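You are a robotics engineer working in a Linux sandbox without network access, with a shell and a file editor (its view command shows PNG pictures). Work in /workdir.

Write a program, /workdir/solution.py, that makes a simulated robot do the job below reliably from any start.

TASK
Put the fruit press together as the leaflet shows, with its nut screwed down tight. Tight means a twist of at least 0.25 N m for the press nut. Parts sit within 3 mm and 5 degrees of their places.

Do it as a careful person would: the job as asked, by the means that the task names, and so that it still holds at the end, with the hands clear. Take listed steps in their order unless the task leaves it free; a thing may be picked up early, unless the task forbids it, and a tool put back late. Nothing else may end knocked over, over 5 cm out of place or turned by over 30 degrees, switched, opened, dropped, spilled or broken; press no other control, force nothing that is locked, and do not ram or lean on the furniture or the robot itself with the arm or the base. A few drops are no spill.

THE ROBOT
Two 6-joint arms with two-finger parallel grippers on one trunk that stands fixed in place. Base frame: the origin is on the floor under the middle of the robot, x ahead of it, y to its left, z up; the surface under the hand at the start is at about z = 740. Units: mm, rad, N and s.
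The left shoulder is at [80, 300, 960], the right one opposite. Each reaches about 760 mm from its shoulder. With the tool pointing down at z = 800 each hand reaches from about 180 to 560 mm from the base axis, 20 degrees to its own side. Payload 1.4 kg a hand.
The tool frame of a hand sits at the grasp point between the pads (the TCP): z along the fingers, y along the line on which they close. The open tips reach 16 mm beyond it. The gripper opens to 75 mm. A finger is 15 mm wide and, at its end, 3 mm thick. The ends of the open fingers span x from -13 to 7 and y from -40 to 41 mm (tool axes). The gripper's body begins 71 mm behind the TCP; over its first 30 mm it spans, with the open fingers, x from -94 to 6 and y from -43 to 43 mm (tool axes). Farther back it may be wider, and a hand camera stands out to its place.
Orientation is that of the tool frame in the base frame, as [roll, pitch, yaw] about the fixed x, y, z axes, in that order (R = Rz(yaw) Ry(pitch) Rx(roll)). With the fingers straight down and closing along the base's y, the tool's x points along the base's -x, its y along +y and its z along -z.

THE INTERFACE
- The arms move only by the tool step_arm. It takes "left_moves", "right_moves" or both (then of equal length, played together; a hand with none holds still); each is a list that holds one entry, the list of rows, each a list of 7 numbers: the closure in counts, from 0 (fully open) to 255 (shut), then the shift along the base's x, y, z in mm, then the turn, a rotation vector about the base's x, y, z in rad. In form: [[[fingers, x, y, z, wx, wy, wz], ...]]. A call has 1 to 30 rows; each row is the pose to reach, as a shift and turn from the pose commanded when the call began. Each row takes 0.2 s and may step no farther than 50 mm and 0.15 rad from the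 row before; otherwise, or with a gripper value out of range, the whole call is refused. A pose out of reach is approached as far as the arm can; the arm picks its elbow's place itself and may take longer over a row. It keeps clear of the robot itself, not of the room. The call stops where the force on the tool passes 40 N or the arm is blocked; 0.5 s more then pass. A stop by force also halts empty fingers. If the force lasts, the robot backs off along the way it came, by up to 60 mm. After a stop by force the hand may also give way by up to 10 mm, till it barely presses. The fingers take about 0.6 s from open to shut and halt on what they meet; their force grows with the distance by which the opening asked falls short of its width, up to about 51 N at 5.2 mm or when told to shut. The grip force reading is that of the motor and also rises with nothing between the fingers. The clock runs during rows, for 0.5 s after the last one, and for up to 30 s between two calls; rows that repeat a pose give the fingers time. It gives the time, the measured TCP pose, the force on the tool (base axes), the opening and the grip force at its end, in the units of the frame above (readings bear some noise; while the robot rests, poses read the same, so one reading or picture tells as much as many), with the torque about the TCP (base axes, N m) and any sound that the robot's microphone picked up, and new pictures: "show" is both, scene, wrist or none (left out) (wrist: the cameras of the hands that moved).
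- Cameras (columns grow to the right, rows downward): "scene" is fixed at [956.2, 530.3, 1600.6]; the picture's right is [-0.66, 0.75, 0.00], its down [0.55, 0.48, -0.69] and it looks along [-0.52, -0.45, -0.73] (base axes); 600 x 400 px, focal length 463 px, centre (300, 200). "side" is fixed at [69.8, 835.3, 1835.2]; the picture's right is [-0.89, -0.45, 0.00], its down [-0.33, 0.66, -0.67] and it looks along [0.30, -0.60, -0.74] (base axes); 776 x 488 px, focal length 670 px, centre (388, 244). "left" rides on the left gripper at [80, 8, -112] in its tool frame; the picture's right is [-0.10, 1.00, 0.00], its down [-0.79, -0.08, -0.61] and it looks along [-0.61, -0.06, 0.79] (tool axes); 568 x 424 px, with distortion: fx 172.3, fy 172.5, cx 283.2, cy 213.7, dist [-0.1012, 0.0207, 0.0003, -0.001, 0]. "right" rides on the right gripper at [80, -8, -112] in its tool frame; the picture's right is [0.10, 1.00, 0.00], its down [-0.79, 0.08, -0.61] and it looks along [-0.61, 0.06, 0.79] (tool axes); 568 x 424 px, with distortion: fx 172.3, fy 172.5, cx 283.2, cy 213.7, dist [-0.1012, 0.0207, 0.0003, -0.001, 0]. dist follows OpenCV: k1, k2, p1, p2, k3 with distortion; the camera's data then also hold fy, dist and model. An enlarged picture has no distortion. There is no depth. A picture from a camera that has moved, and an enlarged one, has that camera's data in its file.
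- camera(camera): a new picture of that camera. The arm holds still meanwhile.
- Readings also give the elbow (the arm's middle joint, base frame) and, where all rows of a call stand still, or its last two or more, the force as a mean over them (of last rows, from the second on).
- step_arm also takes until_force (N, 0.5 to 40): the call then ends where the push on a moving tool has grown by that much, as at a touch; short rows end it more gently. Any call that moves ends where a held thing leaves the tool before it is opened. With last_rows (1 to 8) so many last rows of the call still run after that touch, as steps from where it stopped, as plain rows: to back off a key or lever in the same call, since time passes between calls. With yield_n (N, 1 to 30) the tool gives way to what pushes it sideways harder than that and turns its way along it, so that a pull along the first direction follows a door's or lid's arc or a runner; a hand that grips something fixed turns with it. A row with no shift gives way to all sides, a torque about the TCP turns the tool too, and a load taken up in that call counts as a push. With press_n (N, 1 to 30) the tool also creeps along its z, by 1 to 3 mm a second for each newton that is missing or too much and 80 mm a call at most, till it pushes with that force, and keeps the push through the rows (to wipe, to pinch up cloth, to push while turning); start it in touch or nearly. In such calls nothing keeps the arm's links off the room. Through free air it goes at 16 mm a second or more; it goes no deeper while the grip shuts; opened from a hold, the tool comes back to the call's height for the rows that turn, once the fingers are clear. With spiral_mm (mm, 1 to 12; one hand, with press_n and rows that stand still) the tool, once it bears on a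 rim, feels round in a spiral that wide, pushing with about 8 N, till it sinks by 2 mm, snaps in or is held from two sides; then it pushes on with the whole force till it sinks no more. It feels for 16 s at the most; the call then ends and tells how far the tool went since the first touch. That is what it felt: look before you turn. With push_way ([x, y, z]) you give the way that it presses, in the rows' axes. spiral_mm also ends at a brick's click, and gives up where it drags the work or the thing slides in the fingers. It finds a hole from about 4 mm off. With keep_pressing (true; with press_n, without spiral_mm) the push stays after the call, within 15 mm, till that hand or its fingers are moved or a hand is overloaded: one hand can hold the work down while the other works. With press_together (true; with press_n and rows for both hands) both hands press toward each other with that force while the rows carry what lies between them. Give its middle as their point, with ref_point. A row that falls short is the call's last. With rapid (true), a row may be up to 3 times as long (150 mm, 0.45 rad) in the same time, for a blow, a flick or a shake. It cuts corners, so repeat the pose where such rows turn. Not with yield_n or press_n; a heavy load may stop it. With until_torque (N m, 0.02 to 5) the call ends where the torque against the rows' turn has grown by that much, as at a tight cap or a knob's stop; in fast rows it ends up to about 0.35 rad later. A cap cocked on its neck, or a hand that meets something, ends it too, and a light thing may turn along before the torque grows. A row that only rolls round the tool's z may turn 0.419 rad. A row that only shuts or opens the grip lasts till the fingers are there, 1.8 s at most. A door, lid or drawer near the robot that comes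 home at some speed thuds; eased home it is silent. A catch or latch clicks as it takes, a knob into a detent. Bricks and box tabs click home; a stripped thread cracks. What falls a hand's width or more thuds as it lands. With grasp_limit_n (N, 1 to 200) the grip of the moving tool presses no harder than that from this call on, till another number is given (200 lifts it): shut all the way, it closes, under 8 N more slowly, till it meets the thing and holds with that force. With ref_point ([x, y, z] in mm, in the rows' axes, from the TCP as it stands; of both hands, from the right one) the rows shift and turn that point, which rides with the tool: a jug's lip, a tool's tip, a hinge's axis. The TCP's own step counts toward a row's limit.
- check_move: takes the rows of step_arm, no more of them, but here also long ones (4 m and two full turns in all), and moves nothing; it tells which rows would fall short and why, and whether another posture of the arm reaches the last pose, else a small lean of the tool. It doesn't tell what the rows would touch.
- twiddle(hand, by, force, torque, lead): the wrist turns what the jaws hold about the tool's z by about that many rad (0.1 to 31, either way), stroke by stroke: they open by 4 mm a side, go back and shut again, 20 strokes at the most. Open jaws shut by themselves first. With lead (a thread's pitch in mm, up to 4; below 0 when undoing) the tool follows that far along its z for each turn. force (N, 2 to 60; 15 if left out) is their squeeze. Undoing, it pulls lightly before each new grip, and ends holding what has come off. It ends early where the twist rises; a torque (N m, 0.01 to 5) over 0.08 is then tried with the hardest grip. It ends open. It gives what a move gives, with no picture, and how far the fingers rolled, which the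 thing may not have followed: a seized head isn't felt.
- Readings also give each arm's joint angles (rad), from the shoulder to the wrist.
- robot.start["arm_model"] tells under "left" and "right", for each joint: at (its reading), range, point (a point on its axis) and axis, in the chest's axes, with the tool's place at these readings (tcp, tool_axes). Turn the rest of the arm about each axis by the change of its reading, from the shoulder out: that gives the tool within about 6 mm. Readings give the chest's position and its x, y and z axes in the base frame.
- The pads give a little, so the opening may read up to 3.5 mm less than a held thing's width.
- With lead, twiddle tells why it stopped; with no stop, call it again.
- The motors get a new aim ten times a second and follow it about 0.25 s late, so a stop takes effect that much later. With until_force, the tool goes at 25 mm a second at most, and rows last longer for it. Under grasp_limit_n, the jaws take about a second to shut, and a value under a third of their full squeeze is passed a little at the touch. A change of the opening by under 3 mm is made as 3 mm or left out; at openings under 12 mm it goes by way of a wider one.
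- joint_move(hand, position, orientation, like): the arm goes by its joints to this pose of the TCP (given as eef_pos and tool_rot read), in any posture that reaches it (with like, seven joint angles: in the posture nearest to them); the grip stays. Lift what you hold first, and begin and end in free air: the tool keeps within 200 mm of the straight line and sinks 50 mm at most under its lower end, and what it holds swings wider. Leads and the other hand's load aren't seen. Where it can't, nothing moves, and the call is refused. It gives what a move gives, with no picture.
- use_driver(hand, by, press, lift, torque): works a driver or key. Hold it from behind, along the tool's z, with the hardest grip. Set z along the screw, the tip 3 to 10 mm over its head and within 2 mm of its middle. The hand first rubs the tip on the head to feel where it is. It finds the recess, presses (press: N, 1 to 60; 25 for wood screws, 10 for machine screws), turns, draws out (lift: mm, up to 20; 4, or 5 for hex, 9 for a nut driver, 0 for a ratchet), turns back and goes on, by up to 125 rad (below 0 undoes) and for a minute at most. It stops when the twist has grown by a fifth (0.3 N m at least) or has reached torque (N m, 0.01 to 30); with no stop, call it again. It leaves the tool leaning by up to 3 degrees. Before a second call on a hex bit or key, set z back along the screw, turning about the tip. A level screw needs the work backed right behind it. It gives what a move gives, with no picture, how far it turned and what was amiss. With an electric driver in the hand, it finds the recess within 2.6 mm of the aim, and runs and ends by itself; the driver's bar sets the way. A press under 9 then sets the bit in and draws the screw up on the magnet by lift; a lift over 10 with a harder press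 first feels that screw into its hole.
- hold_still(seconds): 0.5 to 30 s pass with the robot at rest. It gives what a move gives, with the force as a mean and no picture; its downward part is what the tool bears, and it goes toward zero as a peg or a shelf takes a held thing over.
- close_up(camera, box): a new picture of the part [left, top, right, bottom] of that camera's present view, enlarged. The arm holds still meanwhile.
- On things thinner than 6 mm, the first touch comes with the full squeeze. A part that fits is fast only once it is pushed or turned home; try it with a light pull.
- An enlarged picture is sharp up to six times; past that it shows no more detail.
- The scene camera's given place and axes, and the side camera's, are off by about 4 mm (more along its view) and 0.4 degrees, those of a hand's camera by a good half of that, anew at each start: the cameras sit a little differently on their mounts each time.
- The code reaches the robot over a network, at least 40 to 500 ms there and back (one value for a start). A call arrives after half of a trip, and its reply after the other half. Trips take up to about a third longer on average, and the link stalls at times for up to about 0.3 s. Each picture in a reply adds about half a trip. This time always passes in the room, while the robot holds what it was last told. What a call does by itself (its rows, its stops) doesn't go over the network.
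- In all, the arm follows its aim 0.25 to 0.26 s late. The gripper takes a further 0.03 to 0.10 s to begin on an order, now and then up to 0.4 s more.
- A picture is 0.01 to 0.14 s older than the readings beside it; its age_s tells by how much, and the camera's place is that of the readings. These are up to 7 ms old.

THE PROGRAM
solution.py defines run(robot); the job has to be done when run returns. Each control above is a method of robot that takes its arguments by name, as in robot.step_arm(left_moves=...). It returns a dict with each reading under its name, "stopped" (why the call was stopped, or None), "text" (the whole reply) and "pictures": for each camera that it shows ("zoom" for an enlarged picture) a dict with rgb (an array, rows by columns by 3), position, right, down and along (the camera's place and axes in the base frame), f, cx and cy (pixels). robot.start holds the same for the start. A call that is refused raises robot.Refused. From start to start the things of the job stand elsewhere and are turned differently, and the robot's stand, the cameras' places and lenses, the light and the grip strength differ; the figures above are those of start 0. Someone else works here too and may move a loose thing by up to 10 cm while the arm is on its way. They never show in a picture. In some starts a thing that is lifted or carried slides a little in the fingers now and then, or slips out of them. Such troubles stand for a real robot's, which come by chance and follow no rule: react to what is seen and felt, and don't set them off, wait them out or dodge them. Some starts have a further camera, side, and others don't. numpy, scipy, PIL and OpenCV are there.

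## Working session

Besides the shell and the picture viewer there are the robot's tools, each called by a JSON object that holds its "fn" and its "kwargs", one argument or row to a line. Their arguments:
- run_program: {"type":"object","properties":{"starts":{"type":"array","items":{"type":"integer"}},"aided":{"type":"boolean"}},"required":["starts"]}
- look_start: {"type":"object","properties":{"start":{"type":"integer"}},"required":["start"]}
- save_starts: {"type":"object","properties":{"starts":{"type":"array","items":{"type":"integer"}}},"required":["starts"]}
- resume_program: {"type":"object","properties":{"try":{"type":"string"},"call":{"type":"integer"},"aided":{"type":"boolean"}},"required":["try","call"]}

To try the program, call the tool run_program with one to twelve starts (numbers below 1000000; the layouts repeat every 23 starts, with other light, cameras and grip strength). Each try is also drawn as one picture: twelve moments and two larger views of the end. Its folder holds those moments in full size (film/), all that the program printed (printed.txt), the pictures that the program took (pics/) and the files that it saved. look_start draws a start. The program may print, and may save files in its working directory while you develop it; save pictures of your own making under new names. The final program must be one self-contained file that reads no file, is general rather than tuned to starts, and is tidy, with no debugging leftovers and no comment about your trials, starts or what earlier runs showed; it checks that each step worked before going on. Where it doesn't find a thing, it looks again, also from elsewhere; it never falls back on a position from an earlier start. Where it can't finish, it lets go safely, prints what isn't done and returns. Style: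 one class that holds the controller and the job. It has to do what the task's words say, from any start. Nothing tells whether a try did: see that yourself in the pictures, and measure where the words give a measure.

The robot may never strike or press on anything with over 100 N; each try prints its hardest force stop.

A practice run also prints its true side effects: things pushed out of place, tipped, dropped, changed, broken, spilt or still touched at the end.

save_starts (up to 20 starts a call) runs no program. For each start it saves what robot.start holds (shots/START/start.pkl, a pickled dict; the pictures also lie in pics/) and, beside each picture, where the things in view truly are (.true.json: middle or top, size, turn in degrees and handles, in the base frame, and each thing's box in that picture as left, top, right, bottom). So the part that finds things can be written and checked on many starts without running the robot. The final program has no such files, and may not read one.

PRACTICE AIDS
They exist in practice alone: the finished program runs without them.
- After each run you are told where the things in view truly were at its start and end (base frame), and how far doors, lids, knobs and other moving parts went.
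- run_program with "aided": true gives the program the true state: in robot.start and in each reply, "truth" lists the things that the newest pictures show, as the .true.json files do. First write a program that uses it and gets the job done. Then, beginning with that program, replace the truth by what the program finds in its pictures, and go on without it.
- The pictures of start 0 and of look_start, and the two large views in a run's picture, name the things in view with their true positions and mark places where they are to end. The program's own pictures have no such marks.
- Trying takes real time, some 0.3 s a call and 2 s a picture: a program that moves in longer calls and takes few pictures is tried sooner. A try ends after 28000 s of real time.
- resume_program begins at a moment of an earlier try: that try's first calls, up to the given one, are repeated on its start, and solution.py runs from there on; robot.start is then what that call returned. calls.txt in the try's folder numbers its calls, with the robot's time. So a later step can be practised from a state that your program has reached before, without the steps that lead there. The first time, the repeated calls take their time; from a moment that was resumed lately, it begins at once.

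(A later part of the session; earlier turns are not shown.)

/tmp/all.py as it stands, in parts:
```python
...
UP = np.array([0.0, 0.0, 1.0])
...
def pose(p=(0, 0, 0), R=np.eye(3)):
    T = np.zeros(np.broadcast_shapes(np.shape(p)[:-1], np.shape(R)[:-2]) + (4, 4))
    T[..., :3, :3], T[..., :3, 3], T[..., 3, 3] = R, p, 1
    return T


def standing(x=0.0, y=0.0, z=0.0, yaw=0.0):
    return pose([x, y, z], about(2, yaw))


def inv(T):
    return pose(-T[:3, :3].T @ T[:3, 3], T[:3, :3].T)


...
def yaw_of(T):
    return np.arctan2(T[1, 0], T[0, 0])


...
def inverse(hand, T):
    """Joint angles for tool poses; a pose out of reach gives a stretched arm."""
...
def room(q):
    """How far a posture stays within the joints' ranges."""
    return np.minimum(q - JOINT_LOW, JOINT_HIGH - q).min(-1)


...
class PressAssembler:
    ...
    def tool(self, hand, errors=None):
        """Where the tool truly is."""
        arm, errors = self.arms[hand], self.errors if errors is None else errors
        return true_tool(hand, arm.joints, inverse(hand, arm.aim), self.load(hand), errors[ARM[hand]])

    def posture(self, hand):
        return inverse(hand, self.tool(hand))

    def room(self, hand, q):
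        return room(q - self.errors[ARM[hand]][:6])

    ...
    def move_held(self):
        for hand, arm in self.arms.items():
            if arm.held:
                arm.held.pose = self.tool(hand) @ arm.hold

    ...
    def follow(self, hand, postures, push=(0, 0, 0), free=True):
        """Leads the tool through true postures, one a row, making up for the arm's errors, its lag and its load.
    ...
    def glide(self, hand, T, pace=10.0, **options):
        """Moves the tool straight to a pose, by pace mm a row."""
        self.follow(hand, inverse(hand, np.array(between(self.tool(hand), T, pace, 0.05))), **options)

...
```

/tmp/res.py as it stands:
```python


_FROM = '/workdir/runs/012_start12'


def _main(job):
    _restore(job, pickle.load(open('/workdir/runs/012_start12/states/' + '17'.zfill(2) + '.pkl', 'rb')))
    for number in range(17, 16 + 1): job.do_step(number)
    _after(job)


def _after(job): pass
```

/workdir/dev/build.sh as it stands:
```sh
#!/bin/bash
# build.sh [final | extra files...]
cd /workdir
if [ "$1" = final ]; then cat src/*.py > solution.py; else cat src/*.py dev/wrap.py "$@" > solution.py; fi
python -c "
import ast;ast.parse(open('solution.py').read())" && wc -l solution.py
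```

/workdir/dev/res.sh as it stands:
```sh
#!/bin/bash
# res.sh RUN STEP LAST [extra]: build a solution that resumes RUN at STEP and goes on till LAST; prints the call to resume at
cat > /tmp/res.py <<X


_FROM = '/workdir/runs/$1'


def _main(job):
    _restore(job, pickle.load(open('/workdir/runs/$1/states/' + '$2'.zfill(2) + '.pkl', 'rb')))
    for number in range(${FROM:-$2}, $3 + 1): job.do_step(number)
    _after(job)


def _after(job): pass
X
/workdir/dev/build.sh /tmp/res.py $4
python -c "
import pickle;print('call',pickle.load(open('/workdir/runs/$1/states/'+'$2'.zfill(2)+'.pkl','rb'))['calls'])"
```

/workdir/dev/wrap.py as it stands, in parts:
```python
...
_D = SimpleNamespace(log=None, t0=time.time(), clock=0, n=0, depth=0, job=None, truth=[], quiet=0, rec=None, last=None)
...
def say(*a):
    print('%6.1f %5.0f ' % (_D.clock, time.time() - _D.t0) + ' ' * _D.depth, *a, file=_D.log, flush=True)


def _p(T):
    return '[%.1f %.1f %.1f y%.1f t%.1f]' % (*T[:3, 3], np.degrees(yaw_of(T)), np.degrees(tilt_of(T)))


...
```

```bash
cd /workdir && grep -v "fit BASE\|travel\| {" runs/014_start12/log.txt | cut -c14-150 | head -70
```

```text
 choose nut ([0.0 0.0 150.1 y0.0 t0.0])
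 17 [-7.8 0.0 29.9 y180.0 t135.0] -6.1000000000000005
   . call 401 l 22 miss [-4.94  0.69 -1.48] F [-1.2 -0.2  0.8] open 47.6
  fit NUT (v1) sup 0.78 n 149 [-3.9 0.0 0.7 | 0.1 0.5 -0.1] [383.1 337.3 740.7 y94.8 t0.5] 
  . call 403 l 1 miss [-0.05  0.74 -0.33] F [ 0.3 -0.2  1.5] open 47.6
  . call 404 l 3 miss [-0.78  0.26 -1.31] F [-0.1  0.3  0.8] open 47.6
  . call 406 l 4 miss [-0.95  0.31  1.8 ] F [ 1.7  0.4 -5.3] open 33.7
   . call 407 l 20 miss [ 3.13 -1.82  6.58] F [-5.   4.4 -4.1] open 33.7
  examine_hold left
   fit NUT (v2 v3) sup 0.61 n 279 [-2.0 -0.4 1.4 | 0.5 -0.8 -0.6] [523.5 -53.2 927.6 y4.1 t1.8] 
  . call 410 l 2 miss [0.84 0.68 0.34] F [-3.4  2.6 -3.1] open 33.7
  . call 411 l 1 miss [ 3.18 -0.91  3.83] F [ 0.9 -1.8 -2.7] open 33.7
  . call 412 l 1 miss [-0.26 -0.12  0.08] F [ 0.4 -0.9 -2.7] open 33.7
  lower left [522.4 -50.1 901.1 y4.9 t0.0] 9.00
   . call 413 l 3 miss [ 1.12 -0.04  6.25] F [ 1.1 -3.  -0.9] open 33.7
   jiggle left [517.3 -50.2 933.1 y-174.2 t135.9] 3
    . call 414 l 17 miss [ 0.53 -0.42  0.99] F [-1.3  0.2 -1.1] open 33.7
   -> True
 === MARK on after call 414
 stroke 16
 . call 415 l 4 miss [0.37 0.2  0.99] F [ 3.  -3.5  1.3] open 33.7
 M [0.02, -0.08, 0.08] [0.7 -0.4 164.8 y-18.1 t0.2]
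 . call 416 l 3 miss [0.48 0.23 0.55] F [ 0.3 -1.5  1.4] open 33.7
 M [-0.05, -0.07, 0.05] [0.6 -0.5 164.4 y-35.4 t0.4]
 . call 417 l 3 miss [ 0.37  0.54 -0.89] F [-4.6  1.6 -2.3] open 33.7
 M [-0.09, -0.09, 0.04] [0.3 -0.2 162.9 y-52.6 t0.5]
 . call 418 l 3 miss [ 1.14  0.79 -1.38] F [-1.1  0.3 -0.8] open 33.7
 M [-0.08, -0.09, 0.08] [0.9 0.1 162.5 y-69.7 t0.5]
 . call 419 l 3 miss [ 1.59  0.16 -1.88] F [-6.9  3.  -2.4] open 33.7
 M [-0.08, -0.06, 0.05] [1.1 -0.4 162.0 y-86.9 t0.7]
 === MARK turned after call 419
 examine_hold left
  fit NUT (v4 v5) sup 0.66 n 183 [-0.2 1.0 -0.7 | 2.3 0.1 -0.5] [522.5 -50.0 902.8 y-87.4 t1.9] 
 [0.1 0.1 162.8 y-87.5 t1.9]
 . call 422 l 2 miss [ 10.46 -11.27  31.91] F [-3.3  2.2 -4.3] open 33.7
 M [0.01, -0.03, 0.03] [10.5 -11.2 194.7 y-88.3 t3.5]
 END cpu 2
```

```bash
cd /workdir && cat >> dev/x0.py <<'E'
def stroke(self, hand, by, push, parts=3):
    B = self.base.pose; arm = self.arms[hand]; nut = arm.held
    z, yaw = nut.pose[2, 3], yaw_of(nut.pose)
    way = inverse(hand, np.array([standing(*B[:2, 3], z, yaw - a) @ inv(arm.hold) for a in np.linspace(0, by, int(abs(by) / 0.1) + 2)[1:]]))
    ok = np.cumprod(self.room(hand, way) > 0.05).astype(bool)
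    for part in np.array_split(way[ok], parts):
        self.follow(hand, part, push=-push * UP, free=False)
        say('M', _D.last[hand + '_moment'], _p(inv(B) @ nut.pose))


def pull(self, hand, force=2.5):
    nut = self.arms[hand].held; T = self.tool(hand)
    self.follow(hand, [self.posture(hand)] * 2, push=force * UP, free=False)
    say('PULL', _p(inv(self.base.pose) @ nut.pose))
    self.glide(hand, T, free=False)


E
cat dev/x0.py > dev/x2.py; cat >> dev/x2.py <<'E'
def _after(self):
    hand = 'left'; self.move_held()
    stroke(self, hand, -1.5, 8)
    stroke(self, hand, 1.5, 8)
    pull(self, hand)
    stroke(self, hand, -1.5, 3)
    stroke(self, hand, 1.5, 15)
    pull(self, hand)
E
FROM=99 dev/res.sh 014_start12 turned 0 dev/x2.py
```

```text
1662 solution.py
call 419
```

{"fn": "resume_program", "kwargs": {
  "try": "014_start12",
  "call": 419
}}

```text
start 12: the program ran to its end; ended at 829 s after 16 calls; force stops 0; side effects: pr nut is still touched; picture: runs/015_start12/film.png
truly, at the start (base frame, mm): oak stave middle [509.0, 307.0, 798.0], turned -89.0 degrees; oak stave middle [510.0, 265.0, 798.0], turned -89.0 degrees; oak stave middle [511.0, 223.0, 798.0], turned -89.0 degrees; oak stave middle [511.0, 181.0, 798.0], turned -89.0 degrees; oak stave middle [512.0, 139.0, 798.0], turned -89.0 degrees; oak stave middle [527.0, -209.0, 798.0], turned -98.0 degrees; oak stave middle [522.0, -250.0, 798.0], turned -98.0 degrees; oak stave middle [516.0, -292.0, 798.0], turned -98.0 degrees; oak stave middle [510.0, -334.0, 798.0], turned -98.0 degrees; oak stave middle [505.0, -375.0, 798.0], turned -98.0 degrees; steel hoop middle [660.0, 284.0, 751.0], turned -100.0 degrees; half plate middle [377.0, -245.0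, 761.0], turned -95.0 degrees; press block middle [651.0, -243.0, 773.0], turned -91.0 degrees; half plate middle [394.0, -399.0, 761.0], turned -118.0 degrees; press block middle [644.0, -338.0, 773.0], turned -93.0 degrees; thrust collar middle [384.0, 94.0, 748.0], turned -81.0 degrees
truly, at the end (base frame, mm): oak stave middle [457.0, -71.0, 835.0], turned -162.0 degrees; oak stave middle [520.0, 17.0, 835.0], turned -90.0 degrees; oak stave middle [584.0, -30.0, 835.0], turned -162.0 degrees; oak stave middle [456.0, -29.0, 835.0], turned 162.0 degrees; oak stave middle [559.0, 3.0, 835.0], turned -126.0 degrees; oak stave middle [481.0, -104.0, 835.0], turned -126.0 degrees; oak stave middle [481.0, 4.0, 835.0], turned -54.0 degrees; oak stave middle [520.0, -116.0, 835.0], turned -90.0 degrees; oak stave middle [559.0, -103.0, 835.0], turned -54.0 degrees; oak stave middle [584.0, -70.0, 835.0], turned -18.0 degrees; steel hoop middle [519.0, -48.0, 877.0], turned -124.0 degrees; half plate middle [490.0, -49.0, 806.0], turned 90.0 degrees; press block middle [521.0, -25.0, 840.0], turned -90.0 degrees; half plate middle [550.0, -50.0, 806.0], turned -90.0 degrees; press block middle [520.0, -75.0, 840.0], turned -91.0 degrees; thrust collar middle [520.0, -51.0, 881.0], turned -35.0 degrees
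```

```bash
cd /workdir && grep -v "fit BASE\|travel\| {" runs/015_start12/log.txt | cut -c14-150 | head -70
```

```text
 . call 420 l 6 miss [ 0.28 -2.14 -1.47] F [3.9 0.  4.3] open 33.0
 M [-0.25, 0.34, -0.75] [0.3 -2.1 160.6 y-57.7 t0.7]
 . call 421 l 5 miss [ 1.27 -2.76 -2.04] F [4.  3.1 3. ] open 33.3
 M [-0.28, 0.11, -1.14] [1.3 -2.8 160.0 y-32.9 t0.6]
 . call 422 l 5 miss [-2.55  3.25  1.27] F [5.1 6.6 5.9] open 37.1
 M [0.92, 0.36, -3.72] [-2.5 3.3 163.3 y-19.2 t10.0]
 . call 423 l 4 miss [-2.06  1.01  3.14] F [ 0.1 -0.7  4.4] open 33.3
 M [0.19, -0.05, 0.05] [-2.1 1.0 166.5 y-41.2 t1.0]
 . call 424 l 4 miss [-1.5   1.53  1.18] F [-5.9  2.4  4.1] open 33.3
 M [0.04, -0.27, 0.06] [-1.5 1.5 164.5 y-62.6 t0.8]
 . call 425 l 4 miss [-0.58  1.51  0.7 ] F [-7.5  3.1  3.8] open 33.3
 M [-0.01, -0.42, 0.03] [-0.6 1.5 164.0 y-84.2 t0.7]
 . call 426 l 2 miss [1.96 0.32 4.16] F [-5.2  2.4 -7.9] open 33.3
 PULL [1.4 1.8 168.2 y-84.4 t1.0]
 . call 427 l 1 miss [ 1.47 -0.13  3.87] F [ 1.4  0.  -3.6] open 33.3
 . call 428 l 6 miss [-0.98  0.7   0.37] F [ 0.8 -0.4  0.2] open 33.3
 M [0.27, -0.02, -0.04] [-1.0 0.7 168.3 y-52.7 t0.4]
 . call 429 l 5 miss [-1.57  0.38  0.12] F [-3.7  3.8 -1. ] open 33.3
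 M [0.01, 0.14, -0.1] [-1.6 0.4 168.0 y-25.5 t0.5]
 . call 430 l 5 miss [-2.08  0.03  0.43] F [0.3 2.  0.3] open 33.3
 M [0.05, 0.06, -0.07] [-2.1 0.0 168.3 y0.9 t0.3]
 . call 431 l 6 miss [-4.47  0.42 -4.48] F [ 2.3 -4.2 11. ] open 33.3
 M [0.29, 0.09, 0.1] [-4.5 0.4 163.8 y-31.6 t0.7]
 . call 432 l 5 miss [-3.08  1.65 -5.73] F [-0.8 -0.1 12.6] open 33.0
 M [-0.03, -0.09, -0.01] [-3.1 1.7 162.6 y-58.7 t1.2]
 . call 433 l 5 miss [-0.31  1.96 -6.35] F [-1.3  1.  11.1] open 33.0
 M [0.21, -0.2, 0.09] [-0.3 2.0 162.0 y-85.1 t1.4]
 . call 434 l 2 miss [2.34 0.76 5.57] F [-10.5   4.2  -7.8] open 33.0
 PULL [2.0 2.7 167.5 y-85.7 t1.2]
 . call 435 l 1 miss [ 1.42 -0.28  5.27] F [-5.5  2.4 -5.9] open 33.0
 END cpu 1
```

```bash
cd /workdir && wc -l src/*.py dev/*.py && ls
```

```text
   196 src/a_geo.py
   157 src/b_solid.py
   215 src/c_parts.py
   197 src/d_vision.py
   372 src/e_job.py
   282 src/f_job.py
    48 dev/ba.py
    31 dev/calib.py
    71 dev/dims.py
    26 dev/e1.py
    42 dev/e2.py
    19 dev/e3.py
    29 dev/e4.py
    53 dev/exp_base.py
    22 dev/fake.py
    46 dev/fit0.py
    15 dev/grid.py
   108 dev/kin.py
    10 dev/load.py
     4 dev/load2.py
    16 dev/mont.py
    33 dev/off.py
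     7 dev/plot.py
    35 dev/shapes0.py
     5 dev/sub.py
    14 dev/t1.py
    22 dev/t2.py
     5 dev/t3.py
    14 dev/t4.py
    30 dev/t5.py
    16 dev/t6.py
    19 dev/t7.py
    42 dev/tools.py
    14 dev/u1.py
    19 dev/u2.py
    31 dev/u3.py
    10 dev/u4.py
    20 dev/u5.py
    38 dev/u6.py
    11 dev/u7.py
    22 dev/u8.py
    33 dev/u9.py
    17 dev/v1.py
     8 dev/v2.py
     6 dev/v3.py
    12 dev/v4.py
    19 dev/v5.py
   229 dev/vis.py
    13 dev/w1.py
    18 dev/w2.py
    19 dev/w3.py
    21 dev/w4.py
     8 dev/w5.py
    17 dev/w6.py
   165 dev/wrap.py
    58 dev/x0.py
    65 dev/x1.py
    66 dev/x2.py
  3140 total
dev
pics
runs
shots
solution.py
src
start0
```

```bash
cd /workdir && cat src/a_geo.py src/b_solid.py src/c_parts.py
```

```text
"""Assembles the fruit press as its leaflet shows and screws its nut down tight.

Every part is found by fitting its model to the edges in the pictures. The bolted base is the landmark against which
the arms and cameras are calibrated. Lengths are in mm, angles in rad, poses are 4 x 4 matrices in the base frame.
"""
from functools import cache
from itertools import product
from types import SimpleNamespace

import cv2
import numpy as np
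from scipy.optimize import linear_sum_assignment
from scipy.spatial.transform import Rotation

BENCH_Z = 740.0
UP = np.array([0.0, 0.0, 1.0])


# ---------------------------------------------------------------------------------------------------- geometry

def unit(v):
    v = np.asarray(v, float)
    return v / np.maximum(np.linalg.norm(v, axis=-1, keepdims=True), 1e-12)


def rot(v):
    angle = np.linalg.norm(v)
    x, y, z = np.divide(v, max(angle, 1e-12))
    K = np.array([[0, -z, y], [z, 0, -x], [-y, x, 0]])
    return np.eye(3) + np.sin(angle) * K + (1 - np.cos(angle)) * K @ K


def rotvec(R):
    return Rotation.from_matrix(R).as_rotvec()


def about(axis, angle):
    """Turns about the x, y or z axis (0, 1, 2); the angle may be an array."""
    R = np.zeros(np.shape(angle) + (3, 3))
    i, j = (axis + 1) % 3, (axis + 2) % 3
    R[..., axis, axis] = 1
    R[..., i, i] = R[..., j, j] = np.cos(angle)
    R[..., j, i] = np.sin(angle)
    R[..., i, j] = -R[..., j, i]
    return R


def pose(p=(0, 0, 0), R=np.eye(3)):
    T = np.zeros(np.broadcast_shapes(np.shape(p)[:-1], np.shape(R)[:-2]) + (4, 4))
    T[..., :3, :3], T[..., :3, 3], T[..., 3, 3] = R, p, 1
    return T


def standing(x=0.0, y=0.0, z=0.0, yaw=0.0):
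    return pose([x, y, z], about(2, yaw))


def inv(T):
    return pose(-T[:3, :3].T @ T[:3, 3], T[:3, :3].T)


def apply(T, points):
    return np.asarray(points, float) @ T[:3, :3].T + T[:3, 3]


def shifted(T, shift):
    return pose(shift) @ T


def twist(T, x):
    """T shifted by x[:3] and turned by x[3:] about its own origin, in base axes."""
    return pose(T[:3, 3] + x[:3], rot(x[3:]) @ T[:3, :3])


def offset(T, origin):
    """The twist that takes origin to T."""
    return np.r_[T[:3, 3] - origin[:3, 3], rotvec(T[:3, :3] @ origin[:3, :3].T)]


def between(start, end, mm, rad):
    """Poses on the straight way from start (left out) to end, in steps of at most that size."""
    way = offset(end, start)
    count = int(max(np.linalg.norm(way[:3]) / mm, np.linalg.norm(way[3:]) / rad)) + 1
    return [twist(start, way * (k + 1) / count) for k in range(count)]


def yaw_of(T):
    return np.arctan2(T[1, 0], T[0, 0])


def tilt_of(T):
    return np.arccos(np.clip(T[2, 2], -1, 1))


def doubt(shift, rise, tilt, turn):
    """Covariance of a pose from its spreads in the plane, in height, in tilt and about the vertical."""
    return np.diag(np.square([shift, shift, rise, tilt, tilt, turn]))


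# -------------------------------------------------------------------------------------------------------- arms

SIDE = {'left': 1.0, 'right': -1.0}
SHOULDER = {hand: np.array([60, 300 * side, 960]) for hand, side in SIDE.items()}
UPPER_ARM, FOREARM, WRIST = 264.0, 252.23, 74.0
TCP_FROM_WRIST = np.array([44.0, 0.0, 166.3])
DOWNWARD = np.diag([-1.0, 1.0, -1.0])
JOINT_LOW = np.array([-2.5, -1.536, 0.5, -1.536, -1.536, -2.059])
JOINT_HIGH = np.array([2.5, 2.059, 3.054, 1.536, 1.536, 2.059])
GRAVITY = np.array([0, 0, -9.81])
STIFFNESS = np.array([80.0, 80.0, 80.0, 10.0, 10.0, 10.0])  # N m / rad
LAG = np.radians([0.43, 0.85, 0.28, 0.25, 0.37, 0.38])  # how far each joint trails its aim, by friction and play
LAG_ONSET = np.radians([0.07, 0.05, 0.25, 0.25, 0.13, 0.15])  # the travel over which half of that builds up
LEVERS = np.array([500.0, 500.0, 400.0, 250.0, 250.0, 250.0])  # mm of way that a rad of each joint counts for


def chain(hand, q, stretch=(0.0, 0.0)):
    """Tool pose, a point on each joint's axis, and the axes; q may hold many postures."""
    q = np.moveaxis(q, -1, 0)
    turn = about(2, q[0])
    out, across = turn[..., 0], turn[..., 1]

    def link(length, rise):
        return length * (np.cos(rise)[..., None] * out + np.sin(rise)[..., None] * UP)

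    lean = np.pi - q[1] - q[2] - q[3]
    shoulder = SHOULDER[hand] + 20 * out
    elbow = shoulder + link(UPPER_ARM + stretch[0], np.pi / 2 - q[1])
    hinge = elbow + link(FOREARM + stretch[1], 1.811 - q[1] - q[2])
    wrist = hinge + link(WRIST, lean - np.pi / 2)
    leaned = turn @ about(1, -lean)
    R = leaned @ about(0, q[4]) @ about(2, q[5]) @ DOWNWARD
    points = np.stack([shoulder - 20 * out, shoulder, elbow, hinge, wrist, wrist], -2)
    axes = np.stack([turn[..., 2], across, across, across, leaned[..., 0], -R[..., 2]], -2)
    return pose(wrist + R @ TCP_FROM_WRIST, R), points, axes


def forward(hand, q):
    return chain(hand, q)[0]


def inverse(hand, T):
    """Joint angles for tool poses; a pose out of reach gives a stretched arm."""
    R = T[..., :3, :3]
    wrist = T[..., :3, 3] - R @ TCP_FROM_WRIST - SHOULDER[hand]
    turn = np.arctan2(wrist[..., 1], wrist[..., 0])
    M = about(2, -turn) @ R @ DOWNWARD
    lean = np.arctan2(-M[..., 0, 2], M[..., 2, 2])
    x = np.hypot(wrist[..., 0], wrist[..., 1]) - 20 - WRIST * np.sin(lean)
    z = wrist[..., 2] + WRIST * np.cos(lean)
    straightness = (x * x + z * z - UPPER_ARM ** 2 - FOREARM ** 2) / (2 * UPPER_ARM * FOREARM)
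    bend = np.arccos(np.clip(straightness, -1, 1))
    rise = np.arctan2(z, x) + np.arctan2(FOREARM * np.sin(bend), UPPER_ARM + FOREARM * np.cos(bend))
    q1, q2 = np.pi / 2 - rise, 1.811 - np.pi / 2 + bend
    return np.stack([turn, q1, q2, np.pi - q1 - q2 - lean, np.arcsin(np.clip(-M[..., 1, 2], -1, 1)),
                     np.arctan2(M[..., 1, 0], M[..., 1, 1])], -1)


def room(q):
    """How far a posture stays within the joints' ranges."""
    return np.minimum(q - JOINT_LOW, JOINT_HIGH - q).min(-1)


def joint_torques(hand, q, point, force):
    """Torques (N m) that a force at a point on the tool puts on the joints."""
    _, points, axes = chain(hand, q)
    return (np.cross(point - points, force) * axes).sum(1) / 1000


def weight_torques(hand, q, load):
    """Torques of the arm's own weight and of a load (kg) in its fingers."""
    T, points, axes = chain(hand, q)
    centres = [points[1:3].mean(0), points[2:4].mean(0), points[3:5].mean(0), points[4],
               apply(T, [-44, 0, -100]), T[:3, 3]]
    masses = np.array([1.47, 0.98, 0.47, 0.4, 0.75, load])
    carried = np.array([1, 2, 3, 4, 5, 5])[:, None] >= np.arange(6)
    moments = (np.cross(np.array(centres)[:, None] - points, GRAVITY) * axes).sum(-1) / 1000
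    return masses @ (moments * carried)


# What parts the true tool from the read one: the joints' offsets, their sag under weight, their play, the links'
# lengths, the shoulder's place, the camera's seat, and a rest that holds only near the place where it was seen.
ARM_TYPICAL = np.r_[np.zeros(6), np.radians([0.04, 0.03, 0.25, 0.9]), np.radians([0.2, 0.05, 0.04]), np.zeros(17)]
ARM_SPREAD = np.r_[np.radians([0.7, 0.8, 0.8, 2.5, 2.5, 3.5]), np.radians([0.04, 0.06, 0.1, 0.3]),
                   np.radians([0.05, 0.04, 0.03]), [1.5, 1.5], [6.0, 4.0, 3.0], [2.0, 2.0, 4.0], np.radians([0.25] * 3),
                   [0.5] * 3, np.radians([0.1] * 3)]
SEAT, REST = slice(18, 24), slice(24, 30)

# All that is learnt from the landmark: its own pose, the scene camera's error and each arm's errors.
PRESS, SCENE, ARM = slice(0, 3), slice(3, 9), {'left': slice(9, 39), 'right': slice(39, 69)}


def true_tool(hand, q, aim, load, errors):
    angles = q + errors[:6]
    angles[1:5] += errors[6:10] * weight_torques(hand, q, load)[1:5]
    angles[[0, 4, 5]] -= errors[10:13] * np.tanh((aim - q)[[0, 4, 5]] / 0.003)
    return twist(shifted(chain(hand, angles, errors[13:15])[0], errors[15:18]), errors[REST])


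# ------------------------------------------------------------------------------------------------------ shapes

# How each material's upper face looks against the bench: log brightness, log red/green, log green/blue.
BENCH, RED, OAK, BEECH, PINE, STEEL, IRON, RUBBER = range(8)
LOOKS = np.array([[0, 0, 0], [-0.45, 1.3, 0.1], [0.1, 0.42, 0.33], [0.35, 0.38, 0.5], [0.4, 0.2, 0.5],
                  [0.6, 0, 0.05], [-0.6, 0, 0], [-0.6, 0, 0]])
CHANNELS = np.array([[0.3, 0.6, 0.1], [1, -1, 0], [0, 1, -1]])
TRUST = np.array([1.0, 4.0, 3.0])


def new_shape(corners=(), planes=(), looks=(), marks=(), mark_looks=(), rods=()):
    """Convex solids (corners, planes, looks), marks on their edges (place, tangent, the two faces' normals) and
    places on round sides (rods), whose outline depends on the eye."""
    return SimpleNamespace(corners=list(corners), planes=list(planes), looks=list(looks), rods=list(rods),
                           marks=np.reshape(marks, (-1, 4, 3)), mark_looks=np.array(mark_looks, int), packed=None)


def join(shapes):
    return new_shape(**{key: [item for shape in shapes for item in getattr(shape, key)]
                        for key in ('corners', 'planes', 'looks', 'marks', 'mark_looks', 'rods')})


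def moved(shape, T):
    R, p = T[:3, :3], T[:3, 3]
    marks = shape.marks @ R.T
    marks[:, 0] += p
    planes = [np.column_stack([f[:, :3] @ R.T, f[:, 3] + f[:, :3] @ R.T @ p]) for f in shape.planes]
    return new_shape([apply(T, c) for c in shape.corners], planes, shape.looks, marks, shape.mark_looks,
                     [(T @ rod[0],) + rod[1:] for rod in shape.rods])


def mirrored(shape):
    return moved(shape, np.diag([1.0, -1.0, 1.0, 1.0]))


def around(shape, count):
    return join([moved(shape, standing(yaw=2 * np.pi * k / count)) for k in range(count)])


def plain(shape):
    return new_shape(shape.corners, shape.planes, shape.looks)


def only_marks(shape, keep=slice(None)):
    return new_shape(marks=shape.marks[keep], mark_looks=shape.mark_looks[keep])


def level(xy, z):
    return np.column_stack([xy, np.full(len(xy), float(z))])


def rect(x0, x1, y0, y1, inset=0.0):
    return [(x0 + inset, y0 + inset), (x1 - inset, y0 + inset), (x1 - inset, y1 - inset), (x0 + inset, y1 - inset)]


def loft(rings, look, step=3.0):
    """A convex solid through stacked counter-clockwise polygons."""
    rings = np.array(rings, float)
    n = rings.shape[1]
    after = np.roll(rings, -1, 1)
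    sides = unit(np.cross(after[:-1] - rings[1:], after[1:] - rings[:-1]))
    low, high = (unit(np.cross(r - r.mean(0), np.roll(r, -1, 0) - r.mean(0)).sum(0)) for r in (rings[0], rings[-1]))
    bands = np.concatenate([np.tile(-low, (1, n, 1)), sides, np.tile(high, (1, n, 1))])
    normals = np.vstack([-low, high, sides.reshape(-1, 3)])
    normals = normals[np.sort(np.unique(normals.round(3) + 0.0, axis=0, return_index=True)[1])]
    edges = [(rings[k, i], after[k, i], bands[k, i], bands[k + 1, i]) for k in range(len(rings)) for i in range(n)]
    edges += [(rings[k, i], rings[k + 1, i], sides[k, i - 1], sides[k, i]) for k in range(len(sides)) for i in range(n)]
    marks = []
    for a, b, n1, n2 in edges:
        count = int(np.linalg.norm(b - a) / step + 0.4) if n1 @ n2 < 0.97 else 0
        marks += [[a + (b - a) * (j + 0.7) / (count + 0.4), unit(b - a), n1, n2] for j in range(count)]
    corners = rings.reshape(-1, 3)
    planes = np.column_stack([normals, (corners @ normals.T).max(0)])
    return new_shape([corners], [planes], [look], marks, [look] * len(marks))


def box(x0, x1, y0, y1, z0, z1, look, top=None, foot=None, step=3.0):
    """A box; top and foot are (inset, height) of the bevels there."""
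    rings = [(foot[0], z0), (0, z0 + foot[1])] if foot else [(0, z0)]
    rings += [(0, z1 - top[1]), (top[0], z1)] if top else [(0, z1)]
    return loft([level(rect(x0, x1, y0, y1, inset), z) for inset, z in rings], look, step)


def lathe(profile, look, span=(0, 2 * np.pi), step=3.0):
    """A convex (radius, height) outline, counter-clockwise, turned about z."""
    profile = np.array(profile, float)
    run = np.roll(profile, -1, 0) - profile
    out = unit(np.column_stack([run[:, 1], -run[:, 0]]))
    arc = span[1] - span[0]

    def turned(rz, a):
        return np.stack(np.broadcast_arrays(rz[..., 0] * np.cos(a), rz[..., 0] * np.sin(a), rz[..., 1]), -1)

    if profile[:, 0].min() > 0:
        cuts = np.linspace(*span, int(arc * np.sqrt(profile[:, 0].max()) / 1.7) + 2)
        solids = [[turned(profile, b), turned(profile, a)] for a, b in zip(cuts, cuts[1:])]
    else:
        solids = [[turned(p, np.linspace(0, 2 * np.pi, 16, endpoint=False)) for p in profile if p[0] > 0]]
    marks, rods = [], []
    for i, p in enumerate(profile):
        count = int(p[0] * arc / step)
        a = span[0] + arc * (np.arange(count) + 0.5) / max(count, 1)
        marks += list(np.stack([turned(p, a), turned(np.array([1.0, 0]), a + np.pi / 2),
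                                turned(out[i - 1], a), turned(out[i], a)], 1))
        count = int(np.linalg.norm(run[i]) / step + 0.4) if out[i, 0] > 0.3 else 0
        rods += [(np.eye(4), p + run[i] * (j + 0.7) / (count + 0.4), out[i], look) for j in range(count)]
    return join([loft(rings, look, np.inf) for rings in solids]
                + [new_shape(marks=marks, mark_looks=[look] * len(marks), rods=rods)])


def packed(shape):
    """The solids of a shape as arrays: faces, middles and bounding radii."""
    if shape.packed is None:
        most = max(len(f) for f in shape.planes)
        faces = np.array([np.vstack([f] + [f[:1]] * (most - len(f))) for f in shape.planes])
        middles = np.array([(c.min(0) + c.max(0)) / 2 for c in shape.corners])
        radii = np.array([np.linalg.norm(c - m, axis=1).max() for c, m in zip(shape.corners, middles)])
        shape.packed = faces, middles, radii
    return shape.packed


def cast(shape, eye, rays):
    """Distance, face normal and look of what unit rays from the eye first hit."""
    faces, middles, radii = packed(shape)
    reach, normal, look = np.full(len(rays), np.inf), np.zeros((len(rays), 3)), np.zeros(len(rays), int)
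    to = middles - eye
    i, k = np.nonzero((to ** 2).sum(1) - np.maximum(rays @ to.T, 0) ** 2 < radii ** 2)
    if len(i):
        slope = np.einsum('nfc,nc->nf', faces[k, :, :3], rays[i])
        slope[np.abs(slope) < 1e-9] = 1e-9
        t = (faces[:, :, 3] - faces[:, :, :3] @ eye)[k] / slope
        enter = np.where(slope < 0, t, -np.inf)
        face, enter = enter.argmax(1), enter.max(1)
        hits = np.nonzero((enter > 0) & (enter < np.where(slope > 0, t, np.inf).min(1)))[0]
        hits = hits[np.argsort(-enter[hits])]
        reach[i[hits]], normal[i[hits]] = enter[hits], faces[k[hits], face[hits], :3]
        look[i[hits]] = np.array(shape.looks)[k[hits]]
    return reach, normal, look


def marks_from(shape, eye):
    """The edge marks of a shape, with those on the outlines of its round sides as seen from the eye."""
    marks, looks = [shape.marks], list(shape.mark_looks)
    for T, (r, z), (nr, nz), look in shape.rods:
        e = (eye - T[:3, 3]) @ T[:3, :3]
        swing = np.arccos(np.clip((r * nr + (z - e[2]) * nz) / (nr * np.hypot(e[0], e[1]) + 1e-9), -1, 1))
        for way in (1, -1):
            a, b = np.arctan2(e[1], e[0]) + way * swing, way * 0.3
            mark = np.array([[r * np.cos(a), r * np.sin(a), z], [-nz * np.cos(a), -nz * np.sin(a), nr],
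                             [nr * np.cos(a - b), nr * np.sin(a - b), nz], [nr * np.cos(a + b), nr * np.sin(a + b), nz]])
            mark = mark @ T[:3, :3].T
            mark[0] += T[:3, 3]
            marks.append(mark[None])
            looks.append(look)
    return np.concatenate(marks), np.array(looks, int)


# ------------------------------------------------------------------------------------------------------- parts
# A part's origin lies under its middle, on what it stands on. The base's x points away from its spout.

FLOOR, WALL_TOP, SPINDLE_TOP = 46.1, 66.7, 166.5
PLATE_TOP = FLOOR + 22
BLOCK_TOP = PLATE_TOP + 66
STAVE_TOP = FLOOR + 100
BAR_HEIGHT, CRANK_RADIUS = 29.6, 48.0  # on the nut
RACK_SLOTS = 42.0 * np.arange(-2, 3)
PAD, FINGERTIP = np.array([-2.0, 0, 9]), np.array([(-6, 0, 16), (6.5, 0, 16)])  # in the tool frame


def drum(radius, z0, z1, look=BENCH):
    return plain(lathe([(0, z0), (radius, z0), (radius, z1), (0, z1)], look))


def base_shape():
    wall = lathe([(95.2, FLOOR), (98.5, 42.3), (100.5, 42.3), (102.33, 66.1), (98.1, 66.1)], RED, (-2.977, 2.977), 4)
    outer = (wall.marks[:, 0, 2] > 60) | (np.hypot(*wall.marks[:, 0, :2].T) > 100)
    pocket = join([box(57.87, 61.91, -11, 11, FLOOR, WALL_TOP, RED), box(72.42, 77.56, -11, 11, FLOOR, WALL_TOP, RED)])
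    divider = loft([level([(65.6, -3.5), (74.05, -6.1), (74.05, 6.1), (65.6, 3.5)], z) for z in (FLOOR, 66.9)], RED)
    foot = box(95, 126.1, -13.6, 13.6, 0, 6.4, RED)
    half = join([box(-135.3, -98, 15.73, 19.44, FLOOR, 66, RED), box(-112.95, -109.05, 11, 15.73, FLOOR, 65.1, RED),
                 box(-121.8, -117.85, 11, 15.73, FLOOR, 65.1, RED), box(-2, 2, 8.9, 58, FLOOR, 54.2, RED)])
    return join([plain(wall), only_marks(wall, outer), drum(100, 42.3, FLOOR, RED), half, mirrored(half),
                 box(-135.3, -95, -19.3, 19.3, 42.3, FLOOR, RED),
                 around(join([moved(pocket, standing(yaw=np.pi / 10)), divider]), 10),
                 around(join([plain(foot), only_marks(foot, foot.marks[:, 0, 0] > 110)]), 3), drum(8.16, FLOOR, 100.7, RED),
                 lathe([(0, 100.7), (8.16, 100.7), (8.16, 164.1), (4.4, SPINDLE_TOP), (0, SPINDLE_TOP)], STEEL)])


def plate_shape():
    angles = np.arccos(3 / 56) * np.linspace(-1, 1, 31)
    arc = list(56.1 * np.column_stack([np.cos(angles), np.sin(angles)]))

    def slab(outline, step=np.inf):
        return loft([level(outline, 0), level(outline, 22)], OAK, step)

    side = join([slab([(3, 10), (55, 10)] + arc[18::2]), box(5, 28, 39.1, 46.1, 22, 29.7, OAK, top=(2, 2))])
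    return join([only_marks(slab(arc + [(3.1, 9.9), (9.8, 9.9), (9.8, -9.9), (3.1, -9.9)], 3.0)), side, mirrored(side),
                 slab([(9.8, -10), (55, -10), (56, 0), (55, 10), (9.8, 10)]), box(16, 49.8, -12.1, 12.1, 22, 42, OAK)])


def rack_shape():
    ends = zip([-101.8, *(RACK_SLOTS + 5.9)], [*(RACK_SLOTS - 5.9), 101.8])
    return join([box(-101.8, 101.8, -30, 30, 0, 7, PINE, step=4)] + [box(a, b, -30, 30, 7, 27.4, PINE) for a, b in ends])


def holder_shape():
    return join([box(-20.7, 20.7, -25, 25, 0, 7, PINE), around(box(2.9, 20.7, -25, 25, 7, 17.5, PINE), 2)])


def hoop_shape():
    lip = lathe([(62.7, 20), (77.2, 20), (77.2, 22), (62.7, 22)], STEEL, step=5)
    shown = (lip.marks[:, 0, 2] > 21) | (np.hypot(*lip.marks[:, 0, :2].T) < 64)
    return join([plain(lip), only_marks(lip, shown), plain(lathe([(75.2, 0), (77.2, 0), (77.2, 20), (75.2, 20)], STEEL))])


def collar_shape():
    return join([lathe([(8.73, 0), (18.05, 0), (18.05, 16), (8.73, 16)], IRON),
                 lathe([(17, 0), (28.05, 0), (28.05, 8.9), (17, 8.9)], IRON)])


def nut_shape():
    bar = lathe([(0, 17), (6.1, 17), (6.1, 58.2), (3.8, 60.5), (0, 60.5)], STEEL)
    return join([lathe([(0, 0), (17, 0), (17, 36.5), (12.8, 40.7), (0, 40.7)], RED, step=2),
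                 around(moved(bar, pose([0, 0, BAR_HEIGHT], about(1, np.pi / 2))), 2)])


def tool_turn(yaw, lean):
    """The tool pointing down, leaned forward about its closing line, then turned about the vertical."""
    return about(2, yaw) @ about(1, -np.asarray(lean)) @ DOWNWARD


def grip_table(grips):
    """Tool poses in a part's frame, their widths, and how little each is liked. Each entry of grips holds the yaw of
    the closing line, the width, places of the pads and heights of the fingertips."""
    tools, widths, costs = [], [], []
    for rank, (closing, width, places, heights) in enumerate(grips):
        for yaw, lean, xy, height in product((closing - np.pi / 2, closing + np.pi / 2), np.radians(range(-40, 71, 5)),
                                             places, heights):
            R = tool_turn(yaw, lean)
            tools.append(pose(np.r_[xy - (R @ PAD)[:2], height - (FINGERTIP @ R.T)[:, 2].min()], R))
            widths.append(width)
            costs.append(0.8 * (lean - 0.2) ** 2 + 0.01 * np.linalg.norm(xy - np.mean(places, 0)) + 0.04 * (height - heights[0])
                         + 0.3 * rank)
    return SimpleNamespace(tools=np.array(tools), widths=np.array(widths), costs=np.array(costs))


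def kind(name, shape, turns, solid=None, mass=0.0, grips=(), approach=(), fits=None, drop=0):
    """A kind of part. turns, fits: how often in a full turn it looks alike, and fits its place. solid: what stands in
    the hand's way. approach: the stops (aside along its x, height) on the way into its place, the last one just over
    its guides."""
    solid = solid or plain(shape)
    skin = np.vstack([shape.marks[:, 0]] + solid.corners)
    skin = skin[np.unique((skin / 9).round(), axis=0, return_index=True)[1]]
    return SimpleNamespace(name=name, shape=shape, turns=turns, fits=fits or turns, solid=solid, skin=skin, mass=mass, drop=drop,
                           grips=grip_table(grips), approach=np.array([(x, 0, z) for x, z in approach], float),
                           middle=(skin.min(0) + skin.max(0)) / 2, size=np.linalg.norm(np.ptp(skin, axis=0)) / 2)


def loaded(stand, part, places):
    """A stand with the parts in it, as one thing to look for."""
    pieces = [(stand, np.eye(4))] + [(part, T) for T in places]
    whole = kind(part.name, join([moved(piece.shape, T) for piece, T in pieces]), stand.turns, stand.solid)
    whole.pieces = pieces
    return whole


def likes(T, turns):
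    return T @ pose(R=about(2, 2 * np.pi * np.arange(turns) / turns))


def along_y(*ys):
    return [(0, y) for y in ys]


BASE = kind('base', base_shape(), 1, join([
    around(loft([level([(55, -15), (101, -27), (101, 27), (55, 15)], z) for z in (41, 67)], RED), 12), drum(60, 41, 55),
    drum(8.3, 55, SPINDLE_TOP), box(-136, -95, -20, 20, 41, 66.5, RED),
    around(join([box(80, 105, -14, 14, 0, 41, RED), box(95, 127, -14, 14, 0, 12, RED)]), 3)]))
RACK = kind('rack', rack_shape(), 2, box(-102, 102, -30, 30, 0, 28, PINE))
HOLDER = kind('holder', holder_shape(), 2, box(-21, 21, -25, 25, 0, 18, PINE))
STRAINER = kind('strainer', box(-1.6, 1.6, -14.9, 14.9, 0, 36, STEEL, step=2), 2, mass=0.02,
                grips=[(0, 3, along_y(-4, 0, 4), [23.5])], approach=[(0, 34), (0, 23)])
PLATE = kind('half plate', plate_shape(), 1, mass=0.08, approach=[(12, 40), (0, 25)],
             grips=[(np.pi / 2, 24, [(x, 0) for x in (22, 27, 33, 38, 42)], [25, 29, 32]),
                    (0, 34, [(33, y) for y in (-8, -4, 0, 4, 8)], [25, 29]),
                    (np.pi / 2, 7, list(product((11, 17), (-42.6, 42.6))), [22])])
BLOCK = kind('block', box(-12, 12, -40.1, 40.1, 0, 66, BEECH), 2, mass=0.09, approach=[(8, 34), (0.5, 12)],
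             grips=[(0, 24, along_y(-31, -27, -22, -12, 0, 12, 22, 27, 31), [42, 48])])
STAVE = kind('stave', box(-5.05, 5.05, -16.5, 16.5, 0, 100, OAK, top=(1.8, 2), foot=(1.8, 2)), 2, mass=0.025,
             grips=[(0, 10, along_y(-6, -3, 0, 3, 6), [76, 80]), (np.pi / 2, 33, [(0, 0)], [78, 84])],
             approach=[(0, 36), (0, 24)])
HOOP = kind('hoop', hoop_shape(), 36, mass=0.2, grips=[(0, 15, [(70, 0)], [10])], approach=[(0, 34), (0, 23)], drop=8)
COLLAR = kind('collar', collar_shape(), 24, join([drum(28, 0, 9), drum(18, 9, 16)]), 0.2,
              grips=[(0, 36, [(0, 0)], [8.5])], approach=[(0, 48), (0, 37)])
NUT = kind('nut', nut_shape(), 2, join([drum(17, 0, 41), box(-60.5, 60.5, -6, 6, 23.5, 35.7, STEEL)]), 0.35,
           grips=[(np.pi / 2, 34, [(0, 0)], [14])], approach=[(0, 30), (0, 20)], fits=24, drop=11)

# Stands, with the places of what they hold at the start.
STANDS = [(RACK, STAVE, [standing(x, 0, 8) for x in RACK_SLOTS]), (HOLDER, STRAINER, [standing(z=8)])]
TRUNK = join([drum(50, 0, 900), plain(box(-130, 130, -380, 380, 0, 180, BENCH))])
LEAFLET_ZONE = loft([level(rect(190, 500, -320, 230), 0), level(rect(350, 400, -320, 230), 250)], BENCH, np.inf)

# The leaflet's steps: each part and its place on the base.
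STAVE_ANGLES = np.radians([18, -18, 54, -54, -90, 90, 126, -126, 162, -162])
STEPS = ([(STRAINER, standing(-115.4, 0, FLOOR))]
         + [(PLATE, standing(0, 0, FLOOR, yaw)) for yaw in (0, np.pi)]
         + [(BLOCK, standing(yaw=yaw) @ standing(25.5, 0, PLATE_TOP)) for yaw in (np.pi / 2, -np.pi / 2)]
         + [(STAVE, standing(yaw=yaw) @ standing(67.2, 0, FLOOR)) for yaw in STAVE_ANGLES]
         + [(HOOP, standing(z=STAVE_TOP - 19)), (COLLAR, standing(z=BLOCK_TOP)), (NUT, standing(z=BLOCK_TOP + 16))])


# ----------------------------------------------------------------------------------------------------- gripper

# A finger's sections in the tool frame: z, back x, front x, inner y and outer y (from the pad's face).
FINGER = np.array([(16, -7.4, 5.8, 0.4, 2.2), (10, -9.6, 6.5, 0, 3.4), (-2, -20.5, 5.4, 0.2, 5.9),
                   (-20, -36.1, 7.8, 1.3, 8.8), (-42, -57.6, 6.6, 3.0, 19.5), (-60, -94, 7, 3, 25)])


@cache
def gripper_shape(opening):
    rings = [level(rect(back, front, opening / 2 + inner, opening / 2 + outer), z) for z, back, front, inner, outer in FINGER]
    finger = join([loft([rings[i + 1], rings[i]], RUBBER, 2.0) for i in range(len(rings) - 1)])
    finger = join([plain(finger), only_marks(finger, (np.abs(finger.marks[:, 1, 2]) > 0.1) & (finger.marks[:, 0, 2] > -30))])
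    return join([finger, mirrored(finger), plain(box(-94, 8, -64, 64, -88, -57, RUBBER))])


@cache
def gripper_balls(opening):
    """Balls (x, y, z, radius) that fill the gripper and its camera."""
    balls = []
    for z in (14.7, 11.5, 8, 4, 0, -4, -8.5, -13, -18, -24, -31, -39, -49):
        radius = np.interp(-z, [-16, 9, 25, 36, 46], [2.4, 7, 13, 18, 25]) / 2
        back = np.interp(-z, [-16, 4, 20, 34, 41, 49], [-6, -20, -35, -50, -60, -90])
        xs = np.linspace(7 - radius, back + 1.3 * radius, int((7 - back) / max(3.5, 1.3 * radius)) + 1)
        balls += [(x, side * (opening / 2 + radius), z, radius) for x in xs for side in (1, -1)]
    balls += [(x, y, -73, 14) for x in (-83, -63, -44, -24, -4) for y in (-33, -11, 11, 33)]
    balls += [(-44, 0, -100, 32), (-44, 0, -130, 32), (-44, 0, -170, 42), (-82, 0, -97, 17), (86, 0, -118, 20)]
    return np.array(balls + [(x, 0, -121, 9) for x in range(-10, 70, 14)])


def placed_balls(tools, balls):
    return balls[:, :3] @ tools[:, :3, :3].transpose(0, 2, 1) + tools[:, None, :3, 3]


def clearance(centres, radii, obstacles, far=30.0):
    """For each set of balls (sets x balls x 3), its least distance to the bench and to the (solid, pose) pairs."""
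    x, y, z = np.moveaxis(centres, -1, 0).copy()
    least, reach = (z - BENCH_Z - radii).min(1, initial=far), radii + far
    west, east, south, north, under = x - reach, x + reach, y - reach, y + reach, z - reach
    for solid, T in obstacles:
        corners = apply(T, np.vstack(solid.corners))
        low, high = corners.min(0), corners.max(0)
        sets, balls = np.nonzero((under < high[2]) & (east > low[0]) & (west < high[0]) & (north > low[1]) & (south < high[1]))
        if len(sets):
            local = ((centres[sets, balls] - T[:3, 3]) @ T[:3, :3]).T
            gaps = np.min([(faces[:, :3] @ local - faces[:, 3:]).max(0) for faces in solid.planes], 0)
            np.minimum.at(least, sets, gaps - radii[balls])
    return least


def arm_shape(hand, q):
    """Rough solids for an arm's links, as they hide things from the scene camera."""
    T, points, axes = chain(hand, q)
    ends = [*points[1:5], apply(T, [-44, 0, -88])]
    links = []
    for a, b, across in zip(ends, ends[1:], [*axes[1:4], T[:3, 1]]):
        along = unit(b - a)
        link = plain(box(-42, 42, -42, 42, -30, np.linalg.norm(b - a) + 10, RUBBER, step=np.inf))
        links.append(moved(link, pose(a, np.column_stack([np.cross(across, along), across, along]))))
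    return join(links)
```

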